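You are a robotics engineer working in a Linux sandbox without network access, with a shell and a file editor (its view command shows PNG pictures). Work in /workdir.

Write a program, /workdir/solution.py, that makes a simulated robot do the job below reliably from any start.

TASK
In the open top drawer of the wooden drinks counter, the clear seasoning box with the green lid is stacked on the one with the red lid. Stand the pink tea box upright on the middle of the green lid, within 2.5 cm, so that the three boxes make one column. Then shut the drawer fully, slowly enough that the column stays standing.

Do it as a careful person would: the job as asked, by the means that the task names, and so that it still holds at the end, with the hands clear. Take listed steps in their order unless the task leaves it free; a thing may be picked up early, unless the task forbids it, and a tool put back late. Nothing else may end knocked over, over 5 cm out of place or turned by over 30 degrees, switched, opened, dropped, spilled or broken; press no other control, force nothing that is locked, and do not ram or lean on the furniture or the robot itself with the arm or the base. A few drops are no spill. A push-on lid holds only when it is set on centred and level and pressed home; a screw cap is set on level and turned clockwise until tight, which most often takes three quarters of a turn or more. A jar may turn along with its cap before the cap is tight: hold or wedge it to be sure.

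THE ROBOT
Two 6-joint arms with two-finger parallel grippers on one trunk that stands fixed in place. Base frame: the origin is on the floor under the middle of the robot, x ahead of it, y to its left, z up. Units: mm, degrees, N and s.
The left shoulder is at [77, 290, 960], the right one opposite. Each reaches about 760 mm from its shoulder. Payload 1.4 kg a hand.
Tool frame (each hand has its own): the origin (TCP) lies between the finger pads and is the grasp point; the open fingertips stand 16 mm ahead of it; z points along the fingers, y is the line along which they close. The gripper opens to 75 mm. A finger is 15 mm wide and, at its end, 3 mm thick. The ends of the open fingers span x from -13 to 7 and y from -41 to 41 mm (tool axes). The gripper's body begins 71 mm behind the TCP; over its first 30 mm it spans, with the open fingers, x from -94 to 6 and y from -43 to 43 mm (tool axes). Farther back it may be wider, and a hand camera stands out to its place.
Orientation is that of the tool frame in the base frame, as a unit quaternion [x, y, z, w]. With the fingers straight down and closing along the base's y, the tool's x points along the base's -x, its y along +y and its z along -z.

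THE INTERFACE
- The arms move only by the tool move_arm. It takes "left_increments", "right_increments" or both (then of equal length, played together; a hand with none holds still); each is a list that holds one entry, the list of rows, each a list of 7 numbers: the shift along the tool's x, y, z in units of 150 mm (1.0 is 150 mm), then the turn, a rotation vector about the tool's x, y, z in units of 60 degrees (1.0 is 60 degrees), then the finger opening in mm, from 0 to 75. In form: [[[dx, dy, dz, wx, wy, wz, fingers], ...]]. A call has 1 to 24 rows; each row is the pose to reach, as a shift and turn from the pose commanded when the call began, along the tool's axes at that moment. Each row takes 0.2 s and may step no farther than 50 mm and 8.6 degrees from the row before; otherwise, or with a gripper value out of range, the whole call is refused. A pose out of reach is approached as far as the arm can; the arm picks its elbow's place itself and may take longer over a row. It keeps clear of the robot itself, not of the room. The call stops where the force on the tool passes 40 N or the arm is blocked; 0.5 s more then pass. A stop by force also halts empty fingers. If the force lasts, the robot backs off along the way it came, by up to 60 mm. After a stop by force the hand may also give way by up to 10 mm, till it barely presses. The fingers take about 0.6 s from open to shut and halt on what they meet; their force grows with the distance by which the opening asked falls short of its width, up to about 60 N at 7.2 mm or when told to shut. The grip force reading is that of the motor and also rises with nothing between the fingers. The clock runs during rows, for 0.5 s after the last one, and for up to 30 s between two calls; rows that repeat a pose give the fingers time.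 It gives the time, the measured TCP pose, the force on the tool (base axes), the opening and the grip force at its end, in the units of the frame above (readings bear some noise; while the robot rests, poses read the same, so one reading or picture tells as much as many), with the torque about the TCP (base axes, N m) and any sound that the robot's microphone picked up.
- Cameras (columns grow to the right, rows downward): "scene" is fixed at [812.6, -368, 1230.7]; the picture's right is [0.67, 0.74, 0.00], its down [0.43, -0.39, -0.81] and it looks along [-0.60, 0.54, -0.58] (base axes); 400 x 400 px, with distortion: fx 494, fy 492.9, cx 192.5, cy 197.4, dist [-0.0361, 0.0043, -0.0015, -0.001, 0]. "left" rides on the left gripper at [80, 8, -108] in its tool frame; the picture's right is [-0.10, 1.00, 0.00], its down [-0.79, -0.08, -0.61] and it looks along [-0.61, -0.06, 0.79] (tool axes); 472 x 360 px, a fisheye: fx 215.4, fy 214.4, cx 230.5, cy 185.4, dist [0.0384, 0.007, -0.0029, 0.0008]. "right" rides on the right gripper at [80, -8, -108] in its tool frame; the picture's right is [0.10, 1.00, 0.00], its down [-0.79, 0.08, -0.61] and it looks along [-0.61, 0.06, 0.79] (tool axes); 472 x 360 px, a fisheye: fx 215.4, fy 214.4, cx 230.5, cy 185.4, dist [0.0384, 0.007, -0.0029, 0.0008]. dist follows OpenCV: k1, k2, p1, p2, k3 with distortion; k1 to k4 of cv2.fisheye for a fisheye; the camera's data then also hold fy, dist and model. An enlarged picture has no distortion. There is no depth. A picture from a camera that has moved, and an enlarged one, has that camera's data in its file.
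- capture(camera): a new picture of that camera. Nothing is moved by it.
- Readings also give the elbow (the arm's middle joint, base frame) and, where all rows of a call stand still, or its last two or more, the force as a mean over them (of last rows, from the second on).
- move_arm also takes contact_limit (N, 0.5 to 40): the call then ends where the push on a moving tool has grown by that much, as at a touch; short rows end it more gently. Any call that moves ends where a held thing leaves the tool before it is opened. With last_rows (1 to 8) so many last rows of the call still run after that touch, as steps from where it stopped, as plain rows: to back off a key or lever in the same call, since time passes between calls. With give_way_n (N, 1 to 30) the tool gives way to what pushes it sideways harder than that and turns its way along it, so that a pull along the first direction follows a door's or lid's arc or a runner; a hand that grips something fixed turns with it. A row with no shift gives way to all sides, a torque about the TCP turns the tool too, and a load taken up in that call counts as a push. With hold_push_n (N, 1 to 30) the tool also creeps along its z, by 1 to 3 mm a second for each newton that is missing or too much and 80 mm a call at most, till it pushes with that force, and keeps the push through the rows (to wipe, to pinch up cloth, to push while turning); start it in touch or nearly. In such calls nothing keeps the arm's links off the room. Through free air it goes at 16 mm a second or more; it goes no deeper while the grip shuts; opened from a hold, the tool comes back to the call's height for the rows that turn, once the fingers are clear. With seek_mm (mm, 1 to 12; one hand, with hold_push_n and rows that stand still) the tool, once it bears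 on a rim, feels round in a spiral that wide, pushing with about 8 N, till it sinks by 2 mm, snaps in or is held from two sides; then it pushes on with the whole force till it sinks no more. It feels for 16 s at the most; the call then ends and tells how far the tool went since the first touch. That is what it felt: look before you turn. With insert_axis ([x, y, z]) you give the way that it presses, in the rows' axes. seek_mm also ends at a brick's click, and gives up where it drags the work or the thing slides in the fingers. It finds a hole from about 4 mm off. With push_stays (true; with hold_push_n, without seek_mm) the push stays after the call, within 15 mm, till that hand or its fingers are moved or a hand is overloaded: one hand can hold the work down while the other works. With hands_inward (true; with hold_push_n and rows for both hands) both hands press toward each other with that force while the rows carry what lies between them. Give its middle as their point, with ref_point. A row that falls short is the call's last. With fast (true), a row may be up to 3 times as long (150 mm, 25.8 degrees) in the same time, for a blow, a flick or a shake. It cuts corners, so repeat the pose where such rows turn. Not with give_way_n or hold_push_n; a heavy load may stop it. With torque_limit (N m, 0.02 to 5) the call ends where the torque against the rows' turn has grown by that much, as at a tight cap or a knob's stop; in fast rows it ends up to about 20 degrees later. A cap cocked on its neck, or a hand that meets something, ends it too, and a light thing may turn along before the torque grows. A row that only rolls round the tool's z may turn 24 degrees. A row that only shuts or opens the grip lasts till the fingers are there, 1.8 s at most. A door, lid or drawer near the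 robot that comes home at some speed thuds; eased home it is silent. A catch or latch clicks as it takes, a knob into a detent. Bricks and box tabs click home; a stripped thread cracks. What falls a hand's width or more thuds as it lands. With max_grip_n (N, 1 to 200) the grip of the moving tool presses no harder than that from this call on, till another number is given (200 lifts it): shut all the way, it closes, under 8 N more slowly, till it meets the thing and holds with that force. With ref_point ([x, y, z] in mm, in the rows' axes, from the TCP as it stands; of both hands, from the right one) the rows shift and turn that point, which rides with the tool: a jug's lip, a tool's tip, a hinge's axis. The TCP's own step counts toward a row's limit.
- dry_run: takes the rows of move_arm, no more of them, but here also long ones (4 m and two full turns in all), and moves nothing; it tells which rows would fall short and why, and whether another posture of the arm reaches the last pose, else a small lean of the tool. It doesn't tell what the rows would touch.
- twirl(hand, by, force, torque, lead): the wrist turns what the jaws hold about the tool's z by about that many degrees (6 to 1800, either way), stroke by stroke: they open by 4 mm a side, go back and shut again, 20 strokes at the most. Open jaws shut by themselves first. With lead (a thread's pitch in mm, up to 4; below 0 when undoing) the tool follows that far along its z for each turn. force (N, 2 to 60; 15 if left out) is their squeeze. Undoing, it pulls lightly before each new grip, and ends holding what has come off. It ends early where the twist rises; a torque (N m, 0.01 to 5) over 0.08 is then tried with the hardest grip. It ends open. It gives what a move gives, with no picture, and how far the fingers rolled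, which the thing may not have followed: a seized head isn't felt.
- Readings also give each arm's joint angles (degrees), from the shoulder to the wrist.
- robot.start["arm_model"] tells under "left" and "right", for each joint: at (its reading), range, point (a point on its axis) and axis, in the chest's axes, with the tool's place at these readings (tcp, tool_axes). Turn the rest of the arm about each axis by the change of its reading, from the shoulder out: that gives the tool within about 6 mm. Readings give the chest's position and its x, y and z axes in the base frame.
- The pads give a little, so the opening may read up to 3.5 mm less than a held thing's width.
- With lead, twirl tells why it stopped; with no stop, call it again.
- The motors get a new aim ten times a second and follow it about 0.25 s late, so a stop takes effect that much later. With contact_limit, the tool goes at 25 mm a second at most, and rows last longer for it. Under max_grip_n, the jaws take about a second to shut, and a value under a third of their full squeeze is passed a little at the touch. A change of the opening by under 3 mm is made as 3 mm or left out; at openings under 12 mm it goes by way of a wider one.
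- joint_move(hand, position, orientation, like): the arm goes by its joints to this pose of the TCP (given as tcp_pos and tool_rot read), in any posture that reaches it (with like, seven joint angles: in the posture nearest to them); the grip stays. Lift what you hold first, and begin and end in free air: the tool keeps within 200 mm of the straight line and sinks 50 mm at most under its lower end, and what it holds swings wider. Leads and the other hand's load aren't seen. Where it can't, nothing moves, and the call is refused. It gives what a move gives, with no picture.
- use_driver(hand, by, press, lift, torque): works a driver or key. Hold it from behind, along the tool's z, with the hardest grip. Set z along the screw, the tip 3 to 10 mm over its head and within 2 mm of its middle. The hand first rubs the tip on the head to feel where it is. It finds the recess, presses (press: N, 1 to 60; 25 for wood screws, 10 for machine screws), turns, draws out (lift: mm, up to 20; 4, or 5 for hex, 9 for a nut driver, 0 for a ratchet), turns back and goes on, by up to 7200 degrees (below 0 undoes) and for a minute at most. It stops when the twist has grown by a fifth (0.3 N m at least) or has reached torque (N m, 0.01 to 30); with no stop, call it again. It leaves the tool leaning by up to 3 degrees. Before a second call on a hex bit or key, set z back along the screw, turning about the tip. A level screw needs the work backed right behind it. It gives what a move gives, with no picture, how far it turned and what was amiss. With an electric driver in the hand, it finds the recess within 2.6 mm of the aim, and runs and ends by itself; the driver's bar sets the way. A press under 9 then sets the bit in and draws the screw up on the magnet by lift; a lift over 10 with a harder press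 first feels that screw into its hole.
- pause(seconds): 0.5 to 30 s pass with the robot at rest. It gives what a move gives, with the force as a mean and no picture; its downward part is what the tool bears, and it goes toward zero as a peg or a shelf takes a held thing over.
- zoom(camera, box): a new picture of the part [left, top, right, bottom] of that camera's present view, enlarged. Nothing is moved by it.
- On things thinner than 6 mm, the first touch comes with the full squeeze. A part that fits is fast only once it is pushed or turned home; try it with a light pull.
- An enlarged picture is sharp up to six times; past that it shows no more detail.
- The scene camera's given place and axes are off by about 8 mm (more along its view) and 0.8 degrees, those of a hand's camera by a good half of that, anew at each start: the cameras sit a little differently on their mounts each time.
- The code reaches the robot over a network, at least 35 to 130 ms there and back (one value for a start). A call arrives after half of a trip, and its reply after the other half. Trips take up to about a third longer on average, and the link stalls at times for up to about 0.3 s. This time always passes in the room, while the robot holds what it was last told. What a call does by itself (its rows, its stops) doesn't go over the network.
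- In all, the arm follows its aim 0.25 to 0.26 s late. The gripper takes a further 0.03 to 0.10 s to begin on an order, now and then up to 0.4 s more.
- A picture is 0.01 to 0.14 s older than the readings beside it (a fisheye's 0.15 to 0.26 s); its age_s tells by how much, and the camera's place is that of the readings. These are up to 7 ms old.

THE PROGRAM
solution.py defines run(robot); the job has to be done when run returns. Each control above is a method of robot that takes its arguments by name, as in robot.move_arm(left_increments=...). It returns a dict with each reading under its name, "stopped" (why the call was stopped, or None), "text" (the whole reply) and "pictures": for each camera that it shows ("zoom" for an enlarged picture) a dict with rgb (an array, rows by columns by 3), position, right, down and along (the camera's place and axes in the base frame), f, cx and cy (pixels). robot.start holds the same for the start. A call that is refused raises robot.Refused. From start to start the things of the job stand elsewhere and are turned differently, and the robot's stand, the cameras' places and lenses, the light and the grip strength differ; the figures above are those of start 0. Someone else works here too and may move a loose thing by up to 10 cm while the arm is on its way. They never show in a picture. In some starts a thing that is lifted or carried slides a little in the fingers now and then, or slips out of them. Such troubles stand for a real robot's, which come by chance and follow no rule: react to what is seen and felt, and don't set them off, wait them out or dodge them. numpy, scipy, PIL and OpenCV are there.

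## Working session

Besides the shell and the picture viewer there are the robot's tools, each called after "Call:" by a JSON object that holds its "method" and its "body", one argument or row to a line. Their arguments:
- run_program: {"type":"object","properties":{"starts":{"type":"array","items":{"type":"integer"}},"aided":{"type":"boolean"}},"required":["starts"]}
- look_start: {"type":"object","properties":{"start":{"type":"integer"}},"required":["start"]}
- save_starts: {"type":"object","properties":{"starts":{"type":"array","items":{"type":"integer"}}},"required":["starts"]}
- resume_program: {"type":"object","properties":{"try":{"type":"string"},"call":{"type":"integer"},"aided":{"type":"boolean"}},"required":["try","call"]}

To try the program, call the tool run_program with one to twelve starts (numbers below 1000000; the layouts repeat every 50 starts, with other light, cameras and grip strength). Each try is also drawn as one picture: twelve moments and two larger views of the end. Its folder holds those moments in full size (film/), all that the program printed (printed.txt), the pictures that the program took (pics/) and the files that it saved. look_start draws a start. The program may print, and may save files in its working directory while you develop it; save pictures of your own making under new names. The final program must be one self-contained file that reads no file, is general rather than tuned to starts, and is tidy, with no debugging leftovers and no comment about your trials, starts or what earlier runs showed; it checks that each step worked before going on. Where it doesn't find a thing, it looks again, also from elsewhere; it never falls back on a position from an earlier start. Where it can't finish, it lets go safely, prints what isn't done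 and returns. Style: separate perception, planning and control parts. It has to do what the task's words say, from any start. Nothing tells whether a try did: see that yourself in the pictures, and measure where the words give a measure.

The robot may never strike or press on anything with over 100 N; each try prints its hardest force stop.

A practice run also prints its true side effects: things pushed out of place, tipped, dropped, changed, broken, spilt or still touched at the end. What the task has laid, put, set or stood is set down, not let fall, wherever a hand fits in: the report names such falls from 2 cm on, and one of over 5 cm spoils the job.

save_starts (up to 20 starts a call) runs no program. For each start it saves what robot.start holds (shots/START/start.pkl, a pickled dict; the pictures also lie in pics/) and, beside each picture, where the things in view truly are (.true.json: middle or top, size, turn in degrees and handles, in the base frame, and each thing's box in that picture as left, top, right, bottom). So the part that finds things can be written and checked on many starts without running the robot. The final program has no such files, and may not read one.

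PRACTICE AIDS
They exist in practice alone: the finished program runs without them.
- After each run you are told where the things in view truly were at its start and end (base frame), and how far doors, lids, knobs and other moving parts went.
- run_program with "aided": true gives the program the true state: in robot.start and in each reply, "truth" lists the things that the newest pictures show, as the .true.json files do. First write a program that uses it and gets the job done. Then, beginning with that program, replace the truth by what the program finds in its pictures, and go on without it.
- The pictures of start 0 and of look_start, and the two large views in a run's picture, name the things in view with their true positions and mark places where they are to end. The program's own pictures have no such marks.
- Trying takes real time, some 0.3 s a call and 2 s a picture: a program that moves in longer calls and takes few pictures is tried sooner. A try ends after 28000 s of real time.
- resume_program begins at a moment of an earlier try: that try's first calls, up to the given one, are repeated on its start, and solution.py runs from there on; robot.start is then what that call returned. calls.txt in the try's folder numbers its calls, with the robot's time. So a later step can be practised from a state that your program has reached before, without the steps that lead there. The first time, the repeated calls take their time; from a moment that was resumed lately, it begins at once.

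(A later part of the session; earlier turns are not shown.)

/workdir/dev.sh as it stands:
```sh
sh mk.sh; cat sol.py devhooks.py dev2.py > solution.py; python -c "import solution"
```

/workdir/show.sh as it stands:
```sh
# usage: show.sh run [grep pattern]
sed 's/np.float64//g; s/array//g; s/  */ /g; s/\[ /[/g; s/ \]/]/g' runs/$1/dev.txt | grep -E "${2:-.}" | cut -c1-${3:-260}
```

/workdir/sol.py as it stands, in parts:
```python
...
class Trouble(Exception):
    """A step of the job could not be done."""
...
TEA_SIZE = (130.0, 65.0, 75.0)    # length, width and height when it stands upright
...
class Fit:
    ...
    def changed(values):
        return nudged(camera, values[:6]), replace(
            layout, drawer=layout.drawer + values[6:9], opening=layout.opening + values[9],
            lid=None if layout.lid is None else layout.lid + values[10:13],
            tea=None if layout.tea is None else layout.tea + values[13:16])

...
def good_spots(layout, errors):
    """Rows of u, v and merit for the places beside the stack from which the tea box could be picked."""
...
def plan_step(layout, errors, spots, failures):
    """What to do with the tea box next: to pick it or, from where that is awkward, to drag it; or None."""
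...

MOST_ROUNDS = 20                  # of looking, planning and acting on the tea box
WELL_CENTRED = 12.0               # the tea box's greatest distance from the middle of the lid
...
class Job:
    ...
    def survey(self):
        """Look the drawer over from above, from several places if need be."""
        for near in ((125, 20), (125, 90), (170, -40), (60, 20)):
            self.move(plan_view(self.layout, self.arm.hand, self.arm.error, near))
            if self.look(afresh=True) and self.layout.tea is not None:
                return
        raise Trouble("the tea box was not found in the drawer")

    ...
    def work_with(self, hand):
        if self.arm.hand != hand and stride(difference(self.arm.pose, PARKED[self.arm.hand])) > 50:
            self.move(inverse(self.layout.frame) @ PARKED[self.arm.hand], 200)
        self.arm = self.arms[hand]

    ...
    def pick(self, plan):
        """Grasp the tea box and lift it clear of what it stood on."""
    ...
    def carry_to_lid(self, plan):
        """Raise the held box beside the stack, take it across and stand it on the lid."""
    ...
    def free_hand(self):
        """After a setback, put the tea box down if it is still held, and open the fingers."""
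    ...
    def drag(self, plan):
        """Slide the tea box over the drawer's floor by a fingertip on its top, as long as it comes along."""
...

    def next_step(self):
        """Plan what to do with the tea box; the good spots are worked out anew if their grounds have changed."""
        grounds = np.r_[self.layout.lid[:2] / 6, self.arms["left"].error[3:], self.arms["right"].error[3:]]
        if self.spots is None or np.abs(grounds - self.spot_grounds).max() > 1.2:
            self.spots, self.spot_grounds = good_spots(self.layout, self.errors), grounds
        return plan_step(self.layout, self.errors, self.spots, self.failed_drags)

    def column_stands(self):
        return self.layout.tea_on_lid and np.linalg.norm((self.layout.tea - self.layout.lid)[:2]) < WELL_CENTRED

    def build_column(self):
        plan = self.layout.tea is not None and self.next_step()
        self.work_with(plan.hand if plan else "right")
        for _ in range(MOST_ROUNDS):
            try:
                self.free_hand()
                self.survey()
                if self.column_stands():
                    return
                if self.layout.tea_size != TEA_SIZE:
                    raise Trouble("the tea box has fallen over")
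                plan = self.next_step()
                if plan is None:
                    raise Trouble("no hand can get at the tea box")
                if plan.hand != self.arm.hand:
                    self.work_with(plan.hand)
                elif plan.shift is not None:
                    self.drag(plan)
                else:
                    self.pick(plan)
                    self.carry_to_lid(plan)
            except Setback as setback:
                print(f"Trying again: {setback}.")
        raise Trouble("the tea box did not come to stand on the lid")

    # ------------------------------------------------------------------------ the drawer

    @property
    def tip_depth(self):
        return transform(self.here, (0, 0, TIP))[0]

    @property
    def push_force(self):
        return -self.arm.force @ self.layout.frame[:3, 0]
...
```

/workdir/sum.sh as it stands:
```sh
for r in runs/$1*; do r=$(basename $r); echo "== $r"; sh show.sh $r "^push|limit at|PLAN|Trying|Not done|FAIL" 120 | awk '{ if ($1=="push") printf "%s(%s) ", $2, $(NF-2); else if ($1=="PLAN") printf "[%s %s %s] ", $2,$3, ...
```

```bash
cd /workdir; python - <<'E'
p='src/f_job.py'; s=open(p).read()
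s=s.replace("MOST_ROUNDS = 20 ","MOST_ROUNDS = 28 ")
old=s[s.index("    def next_step(self):"):s.index("    def column_stands")]
new='''    def next_step(self, keep_hand=False):
        """Plan what to do with the tea box; the good spots are worked out anew if their grounds have changed."""
        grounds = np.r_[self.layout.lid[:2] / 6, self.arms["left"].error[3:], self.arms["right"].error[3:]]
        if self.spots is None or np.abs(grounds - self.spot_grounds).max() > 1.2:
            self.spots, self.spot_grounds = good_spots(self.layout, self.errors), grounds
        plan = keep_hand and plan_step(self.layout, {self.arm.hand: self.arm.error}, self.spots, self.failed_drags)
        return plan or plan_step(self.layout, self.errors, self.spots, self.failed_drags)

'''
s=s.replace(old,new)
old=s[s.index("    def build_column(self):"):s.index("    # ------------------------------------------------------------------------ the drawer")]
new='''    def build_column(self):
        plan = self.layout.tea is not None and self.next_step()
        self.work_with(plan.hand if plan else "right")
        hand_changed = False
        for rounds_left in range(MOST_ROUNDS, -1, -1):
            try:
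                self.free_hand()
                self.survey()
                if self.column_stands():
                    return
                if not rounds_left:
                    break
                if self.layout.tea_size != TEA_SIZE:
                    raise Trouble("the tea box has fallen over")
                plan = self.next_step(keep_hand=hand_changed)
                if plan is None:
                    raise Trouble("no hand can get at the tea box")
                hand_changed = plan.hand != self.arm.hand
                if hand_changed:
                    self.work_with(plan.hand)
                elif plan.shift is not None:
                    self.drag(plan)
                else:
                    self.pick(plan)
                    self.carry_to_lid(plan)
            except Setback as setback:
                print(f"Trying again: {setback}.")
        raise Trouble("the tea box did not come to stand on the lid")

'''
s=s.replace(old,new)
open(p,'w').write(s)
E
cat dev2.py; sh dev.sh; awk 'length>120' sol.py; sh sum.sh 028; sh sum.sh 026
```

```text
_TF=[None]
def _tf():
    d=_truth('top drawer of the drinks counter')
    if d and _TF[0] is None:
        u=-np.array(d['axis']);u/=np.linalg.norm(u);H=np.array(d['handles'][0])+27.4*u
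        _TF[0]=level_pose(H[0],H[1],np.degrees(np.arctan2(u[1],u[0])))
    return _TF[0]
_DBG={}
def _patch():
    g=globals()
    r0=g['refine']
    def refine(view,camera,layout,*a,**k):
        o=r0(view,camera,layout,*a,**k);_DBG['last']=(view,o);return o
    g['refine']=refine
    l0=Job.look
    def look(s,*a,**k):
        d0=s.arm.doubt;st=dict(layout=dict(vars(s.layout)),error=s.arm.error.copy(),doubt=d0,held=None if s.arm.held is None else s.arm.held.pose,gap=s.arm.gap,mount=s.arm.mount,given=s.arm.given_mount,hand=s.arm.hand,a=a,k=k)
        ok=l0(s,*a,**k);view,(cam,L,fit)=_DBG['last'];t=_truth();L=s.layout;_LOG.append(('look',{},st))
        tf=_tf()
        print('LOOK #%d'%s.robot.n,'ok' if ok else 'FAIL','d%.0f'%d0,'err',s.arm.error,'at',s.here[:3,3],'lid',L.lid,'op%.0f'%L.opening,'tea',L.tea,L.tea_foot,L.tea_size if L.tea_size!=TEA_SIZE else '',
              'TRUE',t and tf is not None and (transform(inverse(tf),t['centre']),round(wrap(t['yaw']-np.degrees(np.arctan2(tf[1,0],tf[0,0])),180)),t.get('tilt')),' '.join('%s%.2f/%d'%(k[:2],fit.support(k),fit.due[k]) for k in fit.due),
              '' if s.arm.held is None else ('HELD',s.arm.held.pose[:3,3],'box',(s.here@s.arm.held.pose)[:3,3],turn_vector((s.here@s.arm.held.pose)[:3,:3])))
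        im=_draw(view,seen_from(cam,L))
        if s.arm.held is not None:
            b=s.arm.held.moved(inverse(s.arm.mount))
            for p in view.pixels(b.corners()): cv2.circle(im,tuple(((p+.5)*2).astype(int).tolist()),4,(0,255,255),1)
        cv2.imwrite('o_%03d.png'%s.robot.n,im)
        return ok
    Job.look=look
    for name in ('plan_step','plan_push'):
        def mk(f,name):
            def w(*a,**k):
                t0=_time.time();o=f(*a,**k)
                if isinstance(o,Plan):print('PLAN',o.hand,'m%.1f'%o.merit,'z',o.tool[:3,2]*10,'x',o.tool[:3,0]*10,'p',o.tool[:3,3],'shift',o.shift,'%.1fs'%(_time.time()-t0))
                else:print('PLAN',name,o and (o.hand,[(t[:3,2]*10,t[:3,3]) for t in (o.first,o.last)]))
                return o
            return w
        g[name]=mk(g[name],name)
    sb=g['stays_behind']
    def stays_behind(view,camera,layout,shift):
        o=sb(view,camera,layout,shift);f=[refine(view, camera, replace(layout, tea=layout.tea + (*(part * shift[:2]), 0)), (2, 1), thing_spread=1)[2].support('tea') for part in (0,1)]
        print('FOLLOW gone',shift,'%.2f %.2f'%tuple(f),o);return o
    g['stays_behind']=stays_behind
    pf=Job.push_force.fget
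    def push_force(s):
        if getattr(s,'_n',0)!=s.robot.n: s._n=s.robot.n;print("push", round(s.tip_depth, 1), "F", s.arm.force @ s.layout.frame[:3, :3])
        return pf(s)
    Job.push_force=property(push_force)
    f0=Job.find_things
    def ft(s):
        f0(s);tf=_tf();print('FOUND',s.layout,'TRUE',tf is not None and tf[:2,3])
    Job.find_things=ft
_patch()
_run=run
def run(robot):
    import sys,traceback
    robot=_Wrap(robot);out=sys.stdout;sys.stdout=open('dev.txt','w')
    try:_run(robot)
    except Exception:traceback.print_exc(file=sys.stdout);print('Not done: CRASH')
    finally:
        _pk.dump(_LOG,open('log.pkl','wb'));sys.stdout.close();sys.stdout=out
        print(''.join(l[:110]+'\n' for l in open('dev.txt').read().split('\n') if l.startswith(('Not done','Trying')))[-500:])
== 028_start21
left m-0.5 ] left m-0.4 ] left m0.1 ] left m1.0 ] right m0.0 pick] left m1.0 ] right m0.0 pick] left m1.0 ] right m-0.0 pick] left m1.0 ] right m-0.0 pick] left m1.0 ] left m1.2 ] right m0.6 pick] right m0.8 pick] F#116 Trying again: the place for the tea box is out of reach with this grasp.
right m0.8 pick] Trying again: the tea box has been moved.
left m0.1 ] left m0.3 ] left m0.9 ] right m-0.2 pick] right m0.1 pick] F#191 Not done: standing the tea box on the green lid, shutting the drawer (the tea box did not come to stand on the

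== 028_start30
left m0.7 pick] left m0.9 pick] Trying again: the tea box has been moved.
left m0.5 ] left m0.9 pick] Trying again: the place for the tea box is out of reach with this grasp.
left m0.9 pick] plan_push ('right', ] 17.6(-6.1) 56.7(-4.8) 98.9(-6.5) 141.0(-6.5) 182.4(-7.2) 224.4(-9.1) 264.4(-8.6) 265.4(-7.9) 268.0(-9.5) 268.7(-8.2) 269.6(-4.5) 269.8(-5.2) 270.3(-8.9) 272.2(-9.6) 274.0(-7.5) 275.2(-8.2) 277.6(-9.9) 277.9(-8.9) 279.4(-9.1) 282.5(-9.1) 283.7(-8.6) 284.9(-9.1) 286.7(-9.1) 288.6(-14.) 288.8(-6.7) 291.1(-9.6) 293.0(-9.3) 293.6(-7.4) 296.1(-9.7) 297.9(-9.9) 299.0(-9.9) 300.2(-9.9) 301.6(-11.6) 303.2(-13.2) 303.5(-19.1) 303.7(-22.) 
== 028_start7
left m1.1 ] left m1.5 ] Trying again: the tea box has been moved.
left m-0.2 ] left m0.1 ] left m0.6 pick] F#57 Trying again: the place for the tea box is out of reach with this grasp.
left m0.9 pick] plan_push ('right', ] 11.8(-7.1) 51.9(-7.2) 93.5(-7.4) 134.9(-9.2) 177.4(-9.) 220.0(-12.7) 258.9(-10.8) 261.2(-10.2) 263.4(-9.8) 265.6(-10.7) 266.7(-11.) 267.9(-10.4) 269.8(-10.) 271.5(-10.7) 273.7(-11.6) 275.2(-10.9) 275.2(-14.8) 276.9(-11.6) 278.5(-10.7) 280.3(-10.8) 282.0(-10.3) 283.6(-11.1) 285.6(-12.7) 287.0(-10.5) 288.4(-10.7) 290.6(-9.4) 290.8(-15.5) 290.9(-17.6) 290.8(-18.1) 290.9(-21.4) 
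== 026_start15
left m0.7 pick] left m0.9 pick] F#16 Trying again: stopped in row 8 (left hand): the held thing left the tool; the commanded pose is now the measur
left m0.9 pick] Trying again: the tea box has been moved.
left m0.7 ] left m0.9 pick] plan_push ('right', ] 6.9(-10.7) 45.8(-10.6) 86.2(-11.7) 127.6(-11.1) 169.1(-12.9) 211.6(-12.6) 255.2(-12.9) 263.5(-13.6) 265.2(-13.4) 267.1(-13.4) 268.9(-13.5) 269.8(-13.2) 271.7(-12.4) 273.8(-14.1) 274.7(-13.8) 276.3(-13.7) 278.6(-13.6) 279.0(-14.6) 282.3(-13.) 283.9(-12.9) 285.2(-13.8) 286.5(-14.3) 288.4(-14.2) 289.5(-13.9) 289.8(-22.3) 289.9(-26.9) 
== 026_start30
left m0.7 pick] left m0.9 pick] Trying again: stopped in row 6 (left hand): the held thing left the tool; the commanded pose is now the measur
left m0.9 pick] F#28 plan_push ('right', ] 14.8(-6.1) 56.2(-5.2) 99.7(-6.3) 140.8(-5.6) 181.4(-6.2) 224.6(-7.7) 262.3(-9.1) 263.8(-8.2) 265.3(-8.7) 267.6(-8.4) 268.9(-9.) 270.5(-8.7) 271.9(-7.6) 273.0(-8.4) 274.4(-9.8) 276.0(-9.1) 278.2(-10.) 279.6(-9.3) 280.9(-8.5) 284.3(-8.7) 284.5(-8.6) 286.2(-9.2) 287.4(-9.1) 290.0(-9.1) 291.6(-8.4) 292.9(-8.9) 294.8(-9.3) 296.0(-13.8) 297.2(-9.7) 299.5(-9.1) 300.3(-8.7) 303.0(-7.2) 303.6(-9.7) 304.4(-18.) 304.7(-20.5) 
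== 026_start32
left m-0.4 ] left m-0.1 ] left m-0.3 pick] plan_push ('right', ] 8.7(-10.1) 47.7(-10.9) 87.3(-10.1) 128.8(-12.3) 170.0(-13.6) 212.5(-12.7) 253.3(-12.2) 262.7(-13.4) 265.0(-14.3) 268.5(-12.4) 269.5(-12.6) 270.8(-13.4) 272.5(-11.4) 274.0(-12.6) 275.6(-12.3) 277.2(-13.1) 278.7(-13.2) 280.5(-14.3) 281.2(-13.4) 283.1(-13.6) 285.0(-13.3) 287.5(-13.1) 289.4(-13.9) 290.0(-14.4) 291.8(-13.7) 292.5(-14.) 295.2(-14.3) 297.4(-13.6) 299.1(-13.6) 300.1(-14.2) 300.8(-15.3) 301.5(-22.1) 301.9(-29.7) 
== 026_start7
left m1.1 ] left m1.5 ] left m0.6 pick] F#34 plan_push ('right', ] 11.9(-7.4) 51.6(-6.6) 91.9(-8.3) 134.0(-8.) 176.3(-8.8) 218.9(-7.2) 259.9(-11.1) 262.1(-11.2) 262.9(-9.8) 264.2(-10.5) 265.7(-11.7) 268.0(-11.) 269.1(-11.4) 270.8(-10.7) 272.6(-10.8) 274.2(-11.7) 276.1(-10.1) 277.4(-10.6) 278.9(-9.7) 281.1(-10.7) 282.1(-9.) 283.8(-11.) 285.6(-10.7) 287.3(-11.9) 288.7(-11.5) 290.6(-10.7) 291.2(-14.4) 291.3(-18.) 291.3(-18.) 
== 026_start8
left m1.1 ] left m1.5 ] Trying again: the tea box has been moved.
left m-0.1 ] left m0.3 ] left m0.4 ] left m0.0 pick] Trying again: the place for the tea box is out of reach with this grasp.
Trying again: the place for the tea box is out of reach with this grasp.
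Trying again: the place for the tea box is out of reach with this grasp.
Trying again: the place for the tea box is out of reach with this grasp.
Trying again: the place for the tea box is out of reach with this grasp.
Trying again: the place for the tea box is out of reach with this grasp.
Trying again: the place for the tea box is out of reach with this grasp.
Trying again: the place for the tea box is out of reach with this grasp.
Trying again: the place for the tea box is out of reach with this grasp.
Trying again: the place for the tea box is out of reach with this grasp.
Trying again: the place for the tea box is out of reach with this grasp.
Trying again: the place for the tea box is out of reach with this grasp.
Trying again: the place for the tea box is out of reach with this grasp.
Trying again: the place for the tea box is out of reach with this grasp.
Trying again: the place for the tea box is out of reach with this grasp.
Trying again: the place for the tea box is out of reach with this grasp.
Not done: standing the tea box on the green lid, shutting the drawer (the tea box did not come to stand on the

== 026_start80
left m0.7 pick] left m0.9 pick] plan_push ('right', ] 8.1(-7.1) 45.5(-8.9) 82.3(-8.4) 123.7(-8.1) 163.2(-8.3) 204.9(-13.6) 248.7(-10.2) 262.4(-11.2) 264.4(-11.4) 266.1(-11.) 266.8(-11.5) 269.0(-7.4) 270.0(-11.3) 272.4(-10.7) 272.5(-11.4) 275.8(-11.4) 276.9(-10.3) 278.5(-11.7) 281.0(-10.6) 281.6(-11.1) 283.8(-12.7) 285.7(-11.3) 288.0(-12.) 289.0(-11.9) 291.1(-12.2) 292.0(-11.8) 293.7(-11.4) 296.5(-11.2) 298.1(-12.1) 299.0(-13.) 300.9(-12.3) 302.0(-17.5) 302.3(-23.4) 302.3(-21.9) 
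```

Call:
{"method": "run_program", "body": {
  "starts": [21,8,23,2],
  "aided": true
}}

```text
start 21: the program ran to its end; ended at 222 s after 107 calls; force stops 0; side effects: none; picture: runs/029_start21/film.png
truly, at the start (base frame, mm): lotus tea box middle [421.0, -13.0, 611.0], turned -135.0 degrees; lid of the sugar box middle [526.0, -68.0, 714.0], turned to -0.0 degrees (shut 0.0, open 110.0); top drawer of the drinks counter middle [514.0, 26.0, 647.0], slid to 300.0 (shut 0.0, open 391.0); bowl of soybeans middle [460.0, 361.0, 868.0], turned 135.0 degrees; juice jug middle [326.0, 454.0, 898.0], turned -135.0 degrees; sugar box middle [523.0, -71.0, 678.0], turned 135.0 degrees; lid of the salt box middle [526.0, -68.0, 642.0], turned to -0.0 degrees (shut 0.0, open 110.0)
truly, at the end (base frame, mm): lotus tea box middle [740.0, 144.0, 755.0], turned -134.0 degrees; lid of the sugar box middle [740.0, 145.0, 714.0], turned to -0.0 degrees (shut 0.0, open 110.0); top drawer of the drinks counter middle [726.0, 238.0, 647.0], slid to -0.0 (shut 0.0, open 391.0); juice jug middle [326.0, 454.0, 898.0], turned -135.0 degrees; bowl of soybeans middle [460.0, 361.0, 868.0], turned 135.0 degrees
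truly, parts that move: lid of the sugar box turns from 0 (shut) to 110 (open) degrees: -0 at the start, -0 to -0 on the way, -0 at the end; top drawer of the drinks counter slides from 0 (shut) to 391 (open) mm: 300 at the start, -0 to 300 on the way, -0 at the end; lid of the salt box turns from 0 (shut) to 110 (open) degrees: -0 at the start, -0 to -0 on the way, -0 at the end; second door of the drinks counter turns from 0 (shut) to 110 (open) degrees: 0 at the start, 0 to 0 on the way, 0 at the end; motor switch of the cane press turns from -12 (shut) to 12 (open) degrees: -12 at the start, -12 to -12 on the way, -12 at the end; front roller of the cane press turns from 0 (shut) to 360 (open) degrees: -0 at the start, -0 to -0 on the way, -0 at the end
Trying again: the tea box has been moved.

start 8: the program ran to its end; ended at 189 s after 88 calls; force stops 0; side effects: none; picture: runs/029_start8/film.png
truly, at the start (base frame, mm): lotus tea box middle [392.0, 197.0, 611.0], turned -135.0 degrees; lid of the sugar box middle [491.0, 39.0, 714.0], turned to -0.0 degrees (shut 0.0, open 110.0); top drawer of the drinks counter middle [479.0, 132.0, 647.0], slid to 300.0 (shut 0.0, open 391.0); dessert bowl middle [517.0, 305.0, 866.0], turned 135.0 degrees; dessert bowl middle [612.0, 209.0, 866.0], turned 135.0 degrees; bowl of soybeans middle [424.0, 467.0, 868.0], turned 135.0 degrees; sugar box middle [488.0, 35.0, 678.0], turned 135.0 degrees; lid of the salt box middle [491.0, 39.0, 642.0], turned to -0.0 degrees (shut 0.0, open 110.0); juice jug middle [291.0, 560.0, 898.0], turned -135.0 degrees; salt box middle [488.0, 35.0, 606.0], turned 135.0 degrees; dessert spoon middle [537.0, 269.0, 575.0], turned 135.0 degrees; dessert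 spoon middle [591.0, 151.0, 575.0], turned 135.0 degrees; dessert spoon middle [570.0, 307.0, 575.0], turned 135.0 degrees; dessert spoon middle [607.0, 340.0, 575.0], turned 135.0 degrees
truly, at the end (base frame, mm): lotus tea box middle [705.0, 250.0, 755.0], turned -134.0 degrees; lid of the sugar box middle [703.0, 251.0, 714.0], turned to -0.0 degrees (shut 0.0, open 110.0); top drawer of the drinks counter middle [691.0, 344.0, 647.0], slid to -0.0 (shut 0.0, open 391.0); bowl of soybeans middle [424.0, 467.0, 868.0], turned 135.0 degrees; juice jug middle [291.0, 560.0, 898.0], turned -135.0 degrees; dessert bowl middle [517.0, 305.0, 866.0], turned 135.0 degrees; dessert bowl middle [612.0, 209.0, 866.0], turned 135.0 degrees
truly, parts that move: lid of the sugar box turns from 0 (shut) to 110 (open) degrees: -0 at the start, -0 to -0 on the way, -0 at the end; top drawer of the drinks counter slides from 0 (shut) to 391 (open) mm: 300 at the start, -0 to 300 on the way, -0 at the end; lid of the salt box turns from 0 (shut) to 110 (open) degrees: -0 at the start, -0 to -0 on the way, -0 at the end; second door of the drinks counter turns from 0 (shut) to 110 (open) degrees: 0 at the start, 0 to 0 on the way, 0 at the end; second drawer of the drinks counter slides from 0 (shut) to 391 (open) mm: 0 at the start, 0 to 0 on the way, 0 at the end; motor switch of the cane press turns from -12 (shut) to 12 (open) degrees: -12 at the start, -12 to -12 on the way, -12 at the end

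start 23: the program ran to its end; ended at 247 s after 119 calls; force stops 1, the hardest at 40 N; side effects: none; picture: runs/029_start23/film.png
truly, at the start (base frame, mm): lotus tea box middle [441.0, -24.0, 611.0], turned -135.0 degrees; lid of the sugar box middle [526.0, -68.0, 714.0], turned to -0.0 degrees (shut 0.0, open 110.0); top drawer of the drinks counter middle [514.0, 26.0, 647.0], slid to 300.0 (shut 0.0, open 391.0); dessert bowl middle [550.0, 256.0, 866.0], turned 135.0 degrees; bowl of soybeans middle [460.0, 361.0, 868.0], turned 135.0 degrees; dessert bowl middle [646.0, 161.0, 866.0], turned 135.0 degrees; sugar box middle [523.0, -71.0, 678.0], turned 135.0 degrees; lid of the salt box middle [526.0, -68.0, 642.0], turned to -0.0 degrees (shut 0.0, open 110.0); juice jug middle [326.0, 454.0, 898.0], turned -135.0 degrees; salt box middle [523.0, -71.0, 606.0], turned 135.0 degrees; dessert spoon middle [572.0, 163.0, 575.0], turned 135.0 degrees; dessert spoon middle [627.0, 45.0, 575.0], turned 135.0 degrees; dessert spoon middle [605.0, 201.0, 575.0], turned 135.0 degrees
truly, at the end (base frame, mm): lotus tea box middle [740.0, 142.0, 755.0], turned -135.0 degrees; lid of the sugar box middle [739.0, 144.0, 714.0], turned to -0.0 degrees (shut 0.0, open 110.0); top drawer of the drinks counter middle [726.0, 238.0, 647.0], slid to -0.0 (shut 0.0, open 391.0); juice jug middle [326.0, 454.0, 898.0], turned -135.0 degrees; bowl of soybeans middle [460.0, 361.0, 868.0], turned 135.0 degrees; dessert bowl middle [550.0, 256.0, 866.0], turned 135.0 degrees
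truly, parts that move: lid of the sugar box turns from 0 (shut) to 110 (open) degrees: -0 at the start, -0 to -0 on the way, -0 at the end; top drawer of the drinks counter slides from 0 (shut) to 391 (open) mm: 300 at the start, -0 to 300 on the way, -0 at the end; lid of the salt box turns from 0 (shut) to 110 (open) degrees: -0 at the start, -0 to -0 on the way, -0 at the end; second door of the drinks counter turns from 0 (shut) to 110 (open) degrees: 0 at the start, 0 to 0 on the way, 0 at the end; second drawer of the drinks counter slides from 0 (shut) to 391 (open) mm: 0 at the start, 0 to 0 on the way, 0 at the end; motor switch of the cane press turns from -12 (shut) to 12 (open) degrees: -12 at the start, -12 to -12 on the way, -12 at the end; front roller of the cane press turns from 0 (shut) to 360 (open) degrees: -0 at the start, -0 to -0 on the way, -0 at the end
Trying again: the tea box has been moved.

start 2: the program ran to its end; ended at 269 s after 136 calls; force stops 0; side effects: none; picture: runs/029_start2/film.png
truly, at the start (base frame, mm): lotus tea box middle [358.0, 62.0, 611.0], turned -135.0 degrees; lid of the sugar box middle [526.0, -68.0, 714.0], turned to -0.0 degrees (shut 0.0, open 110.0); top drawer of the drinks counter middle [514.0, 26.0, 647.0], slid to 300.0 (shut 0.0, open 391.0); bowl of soybeans middle [460.0, 361.0, 868.0], turned 135.0 degrees; sugar box middle [523.0, -71.0, 678.0], turned 135.0 degrees; lid of the salt box middle [526.0, -68.0, 642.0], turned to -0.0 degrees (shut 0.0, open 110.0); juice jug middle [326.0, 454.0, 898.0], turned -135.0 degrees; dessert bowl middle [660.0, 307.0, 866.0], turned 135.0 degrees; salt box middle [523.0, -71.0, 606.0], turned 135.0 degrees; dessert bowl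 middle [756.0, 211.0, 866.0], turned 135.0 degrees; dessert spoon middle [572.0, 163.0, 575.0], turned 135.0 degrees; dessert spoon middle [605.0, 201.0, 575.0], turned 135.0 degrees; takeaway cup middle [792.0, 14.0, 890.0], turned 135.0 degrees; dessert spoon middle [627.0, 45.0, 575.0], turned 135.0 degrees
truly, at the end (base frame, mm): lotus tea box middle [748.0, 148.0, 755.0], turned -135.0 degrees; lid of the sugar box middle [739.0, 145.0, 714.0], turned to -0.0 degrees (shut 0.0, open 110.0); top drawer of the drinks counter middle [726.0, 238.0, 647.0], slid to -0.0 (shut 0.0, open 391.0); juice jug middle [326.0, 454.0, 898.0], turned -135.0 degrees; bowl of soybeans middle [460.0, 361.0, 868.0], turned 135.0 degrees
truly, parts that move: lid of the sugar box turns from 0 (shut) to 110 (open) degrees: -0 at the start, -0 to -0 on the way, -0 at the end; top drawer of the drinks counter slides from 0 (shut) to 391 (open) mm: 300 at the start, -0 to 300 on the way, -0 at the end; lid of the salt box turns from 0 (shut) to 110 (open) degrees: -0 at the start, -0 to -0 on the way, -0 at the end; second door of the drinks counter turns from 0 (shut) to 110 (open) degrees: 0 at the start, 0 to 0 on the way, 0 at the end; motor switch of the cane press turns from -12 (shut) to 12 (open) degrees: -12 at the start, -12 to -12 on the way, -12 at the end; front roller of the cane press turns from 0 (shut) to 360 (open) degrees: -0 at the start, -0 to -0 on the way, -0 at the end
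```

```bash
cd /workdir; sh sum.sh 029; sh show.sh 029_start23 "stopped|limit" 400; sh show.sh 029_start23 | tail -50 | cut -c1-220
```

```text
== 029_start2
left m-1.7 ] left m-1.7 ] left m-0.6 ] left m0.3 ] left m-0.0 ] right m-0.1 pick] right m0.4 pick] F#88 plan_push ('right', ] 7.0(-12.1) 48.6(-12.2) 89.8(-11.4) 132.5(-11.9) 175.8(-12.1) 218.2(-13.6) 261.0(-13.1) 262.6(-11.5) 263.7(-14.7) 266.0(-15.6) 267.2(-14.2) 268.4(-13.8) 269.9(-15.1) 272.6(-14.7) 273.2(-12.9) 275.8(-14.2) 277.4(-14.4) 279.2(-12.9) 279.9(-13.3) 281.6(-14.8) 284.2(-14.2) 286.1(-13.1) 286.5(-13.2) 288.2(-14.) 289.9(-15.2) 291.9(-16.3) 292.0(-21.2) 292.1(-19.4) 292.2(-22.5) 292.4(-23.7) 
== 029_start21
left m-0.5 ] left m-0.4 ] Trying again: the tea box has been moved.
left m1.0 ] right m0.2 pick] right m0.3 pick] plan_push ('right', ] 14.3(-4.2) 46.4(-11.1) 87.1(-10.8) 127.7(-10.2) 168.5(-11.7) 209.8(-11.9) 251.5(-13.5) 262.2(-14.2) 263.6(-14.6) 265.0(-13.7) 266.0(-14.4) 268.6(-13.9) 269.9(-13.6) 271.4(-14.9) 273.4(-14.6) 275.0(-14.4) 277.0(-13.5) 277.9(-14.2) 279.3(-14.9) 281.8(-14.6) 282.5(-14.4) 284.6(-14.3) 286.2(-14.3) 287.6(-15.1) 289.3(-14.7) 291.0(-14.7) 292.5(-14.7) 293.8(-13.) 296.2(-12.8) 297.8(-13.8) 299.5(-14.7) 300.5(-15.4) 302.6(-14.9) 303.9(-15.5) 305.3(-15.) 307.5(-14.4) 308.3(-15.7) 310.8(-16.) 312.8(-14.6) 314.3(-16.2) 315.2(-15.7) 316.9(-14.8) 317.7(-18.9) 318.0(-21.9) 318.3(-23.3) 
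== 029_start23
left m-0.3 ] left m-0.3 ] Trying again: the tea box has been moved.
left m0.7 ] left m0.4 ] right m0.1 pick] right m0.3 pick] F#51 plan_push ('right', ] 14.7(-5.) 45.0(-12.2) 84.8(-11.9) 125.1(-13.3) 166.4(-12.6) 207.0(-13.4) 250.2(-13.8) 261.1(-14.7) 262.1(-14.8) 263.9(-14.5) 265.7(-13.9) 267.9(-14.3) 268.8(-15.2) 270.5(-15.1) 271.7(-14.7) 274.0(-15.4) 276.5(-15.2) 276.5(-14.9) 279.5(-15.) 281.2(-15.) 282.1(-14.4) 284.0(-16.3) 285.7(-17.) 287.5(-14.8) 289.7(-15.1) 291.6(-15.4) 292.8(-15.) 295.2(-15.3) 296.5(-15.8) 298.5(-15.7) 300.0(-15.8) 302.0(-16.1) 303.8(-15.4) 306.1(-16.1) 307.1(-15.) 309.1(-14.5) 310.4(-16.) 312.6(-15.8) 314.0(-17.) 316.3(-16.) 317.7(-16.5) 319.6(-16.9) 320.2(-18.9) 320.3(-20.5) 320.5(-21.5) 321.1(-21.1) 321.5(-21.6) 321.5(-20.8)  #116 t238.7 right rows 5 d 0.2 0.1 0.9] at 692.6, 10.8, 749.1] F -9.8, -3.4, 5.7] gap 0.0 0.1 stopped in r

== 029_start8
left m1.1 ] left m1.5 ] left m0.9 pick] F#36 plan_push ('right', ] 11.1(-5.9) 51.6(-5.9) 93.2(-6.9) 135.3(-6.4) 176.2(-8.1) 218.5(-9.) 261.8(-8.6) 262.9(-9.1) 264.0(-7.8) 266.3(-7.6) 267.5(-9.6) 269.2(-8.3) 270.3(-7.8) 271.9(-8.1) 273.5(-8.8) 275.3(-9.3) 276.9(-8.3) 278.5(-9.3) 280.0(-10.7) 282.0(-9.3) 284.0(-9.2) 284.9(-9.5) 286.6(-10.5) 288.6(-8.7) 290.0(-9.5) 291.6(-9.8) 293.0(-8.8) 293.7(-18.2) 293.7(-21.9) 
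 #116 t238.7 right rows 5 d [0.2 0.1 0.9] at [692.6, 10.8, 749.1] F [-9.8, -3.4, 5.7] gap 0.0 0.1 stopped in row 2 (right hand): the force on the tool passed its limit at 40 N (the readings are from after the stop); the commanded pose is now the measured one ['stops so far: 1, the hardest at 40 N', 'stopped in row 2 (right hand): the force on the tool passed its limit at 40 N (the readings are fro
 #93 t203.4 right rows 5 d [0.3 0.1 1.6] at [673.8, -10.1, 748.7] F [-13.7, -8.0, 6.3] gap 0.0 0.8 
push 291.6 F [-15.4 3.8 6.3]
 #94 t204.9 right rows 5 d [0.3 0.1 1.6] at [674.8, -9.4, 748.8] F [-13.4, -7.7, 5.4] gap 0.0 0.4 
push 292.8 F [-15. 3.9 5.4]
 #95 t206.5 right rows 5 d [0.3 0.1 1.6] at [676.4, -7.6, 749.0] F [-13.6, -8.0, 6.1] gap 0.0 0.6 
push 295.2 F [-15.3 3.8 6.1]
 #96 t208.1 right rows 5 d [0.3 0.1 1.6] at [677.3, -6.7, 748.9] F [-15.1, -7.1, 5.4] gap 0.0 0.7 
push 296.5 F [-15.8 5.5 5.4]
 #97 t209.6 right rows 5 d [0.3 0.1 1.6] at [678.6, -5.2, 748.9] F [-13.7, -8.5, 6.2] gap 0.0 0.1 
push 298.5 F [-15.7 3.5 6.2]
 #98 t211.2 right rows 5 d [0.3 0.1 1.6] at [679.7, -4.1, 748.9] F [-13.7, -8.6, 6.1] gap 0.0 0.6 
push 300.0 F [-15.8 3.4 6.1]
 #99 t212.8 right rows 5 d [0.3 0.1 1.6] at [681.2, -2.9, 748.8] F [-14.4, -8.3, 5.0] gap 0.0 0.1 
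push 302.0 F [-16.1 4.1 5.]
 #100 t214.3 right rows 5 d [0.3 0.1 1.6] at [682.6, -1.7, 748.9] F [-13.5, -8.2, 5.9] gap 0.0 0.1 
push 303.8 F [-15.4 3.6 5.9]
 #101 t215.9 right rows 5 d [0.3 0.1 1.6] at [684.2, -0.1, 748.6] F [-14.5, -8.2, 5.7] gap 0.0 0.8 
push 306.1 F [-16.1 4.3 5.7]
 #102 t217.5 right rows 5 d [0.3 0.1 1.6] at [685.0, 0.6, 748.7] F [-13.4, -7.7, 6.1] gap 0.0 0.3 
push 307.1 F [-15. 3.9 6.1]
 #103 t219.0 right rows 5 d [0.3 0.1 1.6] at [686.3, 2.1, 749.0] F [-13.2, -7.3, 6.1] gap 0.0 0.6 
push 309.1 F [-14.5 4. 6.1]
 #104 t220.6 right rows 5 d [0.3 0.1 1.6] at [687.3, 3.0, 748.6] F [-14.7, -7.8, 6.9] gap 0.0 0.6 
push 310.4 F [-16. 4.7 6.9]
 #105 t222.2 right rows 5 d [0.3 0.1 1.6] at [688.9, 4.5, 748.7] F [-14.2, -8.1, 6.5] gap 0.0 0.4 
push 312.6 F [-15.8 4.1 6.5]
 #106 t223.7 right rows 5 d [0.3 0.1 1.6] at [689.8, 5.5, 748.7] F [-15.5, -8.4, 6.3] gap 0.0 0.4 
push 314.0 F [-17. 4.8 6.3]
 #107 t225.3 right rows 5 d [0.3 0.1 1.6] at [691.5, 7.0, 748.6] F [-14.3, -8.3, 6.0] gap 0.0 0.2 
push 316.3 F [-16. 4.1 6.]
 #108 t226.9 right rows 5 d [0.3 0.1 1.6] at [692.7, 7.9, 748.6] F [-14.7, -8.6, 5.7] gap 0.0 0.1 
push 317.7 F [-16.5 4.1 5.7]
 #109 t228.4 right rows 5 d [0.3 0.1 1.6] at [693.9, 9.3, 748.3] F [-16.1, -7.7, 7.4] gap 0.0 0.4 
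push 319.6 F [-16.9 5.7 7.4]
 #110 t230.0 right rows 5 d [0.3 0.1 1.6] at [694.4, 9.6, 748.2] F [-17.5, -9.1, 7.9] gap 0.0 0.4 
push 320.2 F [-18.9 5.7 7.9]
 #111 t231.6 right rows 5 d [0.2 0.1 0.9] at [694.7, 9.5, 748.2] F [-18.1, -10.8, 6.6] gap 0.0 0.6 
push 320.3 F [-20.5 4.9 6.6]
 #112 t233.1 right rows 5 d [0.2 0.1 0.9] at [694.9, 9.6, 748.1] F [-19.4, -10.9, 7.5] gap 0.0 0.8 
push 320.5 F [-21.5 5.8 7.5]
 #113 t234.7 right rows 5 d [0.2 0.1 0.9] at [695.4, 9.9, 748.0] F [-19.3, -10.5, 7.1] gap 0.0 0.2 
push 321.1 F [-21.1 6. 7.1]
 #114 t236.2 right rows 5 d [0.2 0.1 0.9] at [695.8, 10.1, 747.8] F [-19.6, -10.8, 6.6] gap 0.0 0.7 
push 321.5 F [-21.6 6. 6.6]
 #115 t237.8 right rows 5 d [0.2 0.1 0.9] at [695.8, 10.1, 747.9] F [-18.7, -10.6, 5.8] gap 0.0 0.2 
push 321.5 F [-20.8 5.5 5.8]
 #116 t238.7 right rows 5 d [0.2 0.1 0.9] at [692.6, 10.8, 749.1] F [-9.8, -3.4, 5.7] gap 0.0 0.1 stopped in row 2 (right hand): the force on the tool passed its limit at 40 N (the readings are from after the stop); the 
 #117 t241.1 right rows 9 d [-19.1 0.9 -108.3] at [613.7, -69.5, 738.7] F [-1.1, 0.9, -2.0] gap 0.0 0.0 ['stops so far: 1, the hardest at 40 N']
 #118 t243.3 right rows 6 d [0. 0. 0.] at [614.3, -69.7, 739.8] F [0.4, 0.4, -2.7] gap 75.1 0.1 {'max_grip_n': 16.0} ['stops so far: 1, the hardest at 40 N']
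 #119 t247.4 right rows 18 d [18.9 208.8 -469.3] at [240.3, -300.0, 1008.2] F [-0.2, -0.7, -1.3] gap 75.1 0.0 ['stops so far: 1, the hardest at 40 N']
```

```bash
cd /workdir; cat > g1.py <<'E'
import glob,re,numpy as np
for f in sorted(glob.glob('runs/0[12]*/dev.txt')):
    L=open(f).read().split('\n');P=[]
    last=None
    for l in L:
        m=re.match(r'\s+#\d+ t\S+ \w+ rows (\d+) d \[(.*?)\]',l)
        if m: last=(int(m.group(1)),np.linalg.norm([float(x) for x in m.group(2).split()]))
        m=re.match(r'push (\S+) F \[\s*(\S+)',l)
        if m: P.append((float(m.group(1)),-float(m.group(2)),last[1]))
    if len(P)<10: continue
    P=np.array(P);k=[i for i in range(len(P)) if P[i,2]>4.5]
    if not k: continue
    k=max(k);run=np.median(P[max(0,k-3):k+1,1])
    acc=0;hit=None;pre=0;accs=[]
    for i in range(k+1,len(P)):
        ex=P[i,1]-run;adv=P[i,0]-P[i-1,0]
        acc=acc+ex if ex>4 and adv<0.7*P[i,2] else 0
        accs.append(acc)
        if P[-1,0]-P[i,0]>2.5: pre=max(pre,acc)
        if acc>20 and hit is None: hit=i
    print(f[5:-8],'run %.1f step %.1f'%(run,P[k+1,2]),'false max %.1f'%pre,'hit',hit and (hit-len(P)+1,round(P[-1,0]-P[hit,0],1)),np.round(accs[-4:]))
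E
python g1.py | tail -70
```

```text
016_start10 run 11.4 step 2.0 false max 0.0 hit (-3, np.float64(0.3)) [20. 27. 35. 44.]
016_start18 run 10.4 step 2.0 false max 0.0 hit None [ 0.  0.  0. 10.]
016_start26 run 12.7 step 2.0 false max 0.0 hit None [ 0.  0.  0. 10.]
016_start4 run 14.2 step 2.0 false max 0.0 hit None [ 0.  0.  0. 10.]
016_start6 run 9.1 step 2.0 false max 0.0 hit (-3, np.float64(0.6)) [27. 34. 42. 51.]
016_start7 run 10.0 step 2.0 false max 0.0 hit None [ 0.  0.  0. 11.]
017_start11 run 9.9 step 2.0 false max 0.0 hit (-4, np.float64(0.7)) [28. 36. 45. 54.]
017_start14 run 7.5 step 2.0 false max 0.0 hit (0, np.float64(0.0)) [ 0.  6. 14. 24.]
017_start16 run 9.6 step 2.0 false max 0.0 hit (0, np.float64(0.0)) [ 0.  7. 16. 26.]
017_start19 run 8.2 step 2.0 false max 0.0 hit None [ 0.  0.  9. 18.]
017_start20 run 10.9 step 2.0 false max 0.0 hit (-3, np.float64(0.9)) [24. 33. 43. 52.]
017_start8 run 9.9 step 2.0 false max 0.0 hit (0, np.float64(0.0)) [ 0.  0. 12. 26.]
017_start9 run 9.9 step 2.0 false max 0.0 hit (0, np.float64(0.0)) [ 0.  6. 15. 26.]
018_start11 run 9.5 step 2.0 false max 0.0 hit (-4, np.float64(0.5)) [28. 35. 44. 53.]
018_start17 run 12.7 step 2.0 false max 0.0 hit (0, np.float64(0.0)) [ 0.  7. 17. 28.]
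018_start25 run 8.4 step 2.0 false max 0.0 hit (0, np.float64(0.0)) [ 0.  6. 14. 24.]
019_start11 run 9.8 step 2.0 false max 0.0 hit (-5, np.float64(0.6)) [37. 44. 53. 62.]
019_start21 run 13.2 step 2.0 false max 5.7 hit (-1, np.float64(0.3)) [ 8. 16. 26. 40.]
020_start17 run 12.2 step 2.0 false max 0.0 hit (0, np.float64(0.0)) [ 0.  8. 19. 30.]
020_start21 run 13.8 step 2.0 false max 0.0 hit (0, np.float64(0.0)) [ 0.  7. 15. 26.]
020_start23 run 13.6 step 2.0 false max 0.0 hit (0, np.float64(0.0)) [ 0.  7. 17. 27.]
020_start25 run 9.3 step 2.0 false max 0.0 hit None [ 0.  0.  9. 18.]
020_start27 run 8.8 step 2.0 false max 0.0 hit (0, np.float64(0.0)) [ 0.  0. 12. 28.]
020_start28 run 8.4 step 2.0 false max 0.0 hit (0, np.float64(0.0)) [ 0.  0. 15. 33.]
021_start0 run 13.2 step 2.0 false max 0.0 hit (-1, np.float64(0.2)) [ 5. 12. 23. 33.]
021_start12 run 11.1 step 2.0 false max 0.0 hit (-1, np.float64(0.1)) [ 8. 14. 27. 40.]
021_start24 run 12.6 step 2.0 false max 0.0 hit (0, np.float64(0.0)) [ 0.  6. 15. 26.]
021_start29 run 13.7 step 2.0 false max 0.0 hit None [ 0.  0.  9. 18.]
022_start17 run 11.2 step 2.0 false max 0.0 hit (0, np.float64(0.0)) [ 0.  0. 10. 21.]
022_start25 run 9.4 step 2.0 false max 0.0 hit (0, np.float64(0.0)) [ 0.  5. 13. 22.]
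022_start29 run 12.2 step 2.0 false max 0.0 hit (0, np.float64(0.0)) [ 0.  0. 11. 22.]
024_start32 run 11.5 step 2.0 false max 0.0 hit (0, np.float64(0.0)) [ 0.  0. 12. 30.]
026_start15 run 12.9 step 1.6 false max 0.0 hit (0, np.float64(0.0)) [ 0.  0.  9. 23.]
026_start30 run 7.0 step 1.6 false max 0.0 hit (0, np.float64(0.0)) [ 0.  0. 11. 25.]
026_start32 run 13.1 step 1.6 false max 0.0 hit (0, np.float64(0.0)) [ 0.  0.  9. 26.]
026_start7 run 8.4 step 1.6 false max 0.0 hit (0, np.float64(0.0)) [ 0.  6. 16. 25.]
026_start80 run 10.7 step 1.6 false max 0.0 hit (0, np.float64(0.0)) [ 0.  7. 20. 31.]
027_start0 run 12.2 step 1.6 false max 0.0 hit (-1, np.float64(0.0)) [ 7. 12. 23. 34.]
028_start30 run 7.9 step 1.6 false max 0.0 hit (0, np.float64(0.0)) [ 0.  0. 11. 25.]
028_start7 run 10.0 step 1.6 false max 4.8 hit (-1, np.float64(0.1)) [ 6. 13. 21. 33.]
029_start2 run 12.6 step 1.6 false max 0.0 hit (-1, np.float64(0.2)) [ 9. 15. 25. 36.]
029_start21 run 12.7 step 1.6 false max 0.0 hit (0, np.float64(0.0)) [ 0.  6. 15. 26.]
029_start23 run 13.6 step 1.6 false max 0.0 hit (-3, np.float64(1.0)) [20. 28. 36. 43.]
029_start8 run 8.3 step 1.6 false max 0.0 hit (0, np.float64(0.0)) [ 0.  0. 10. 23.]
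```

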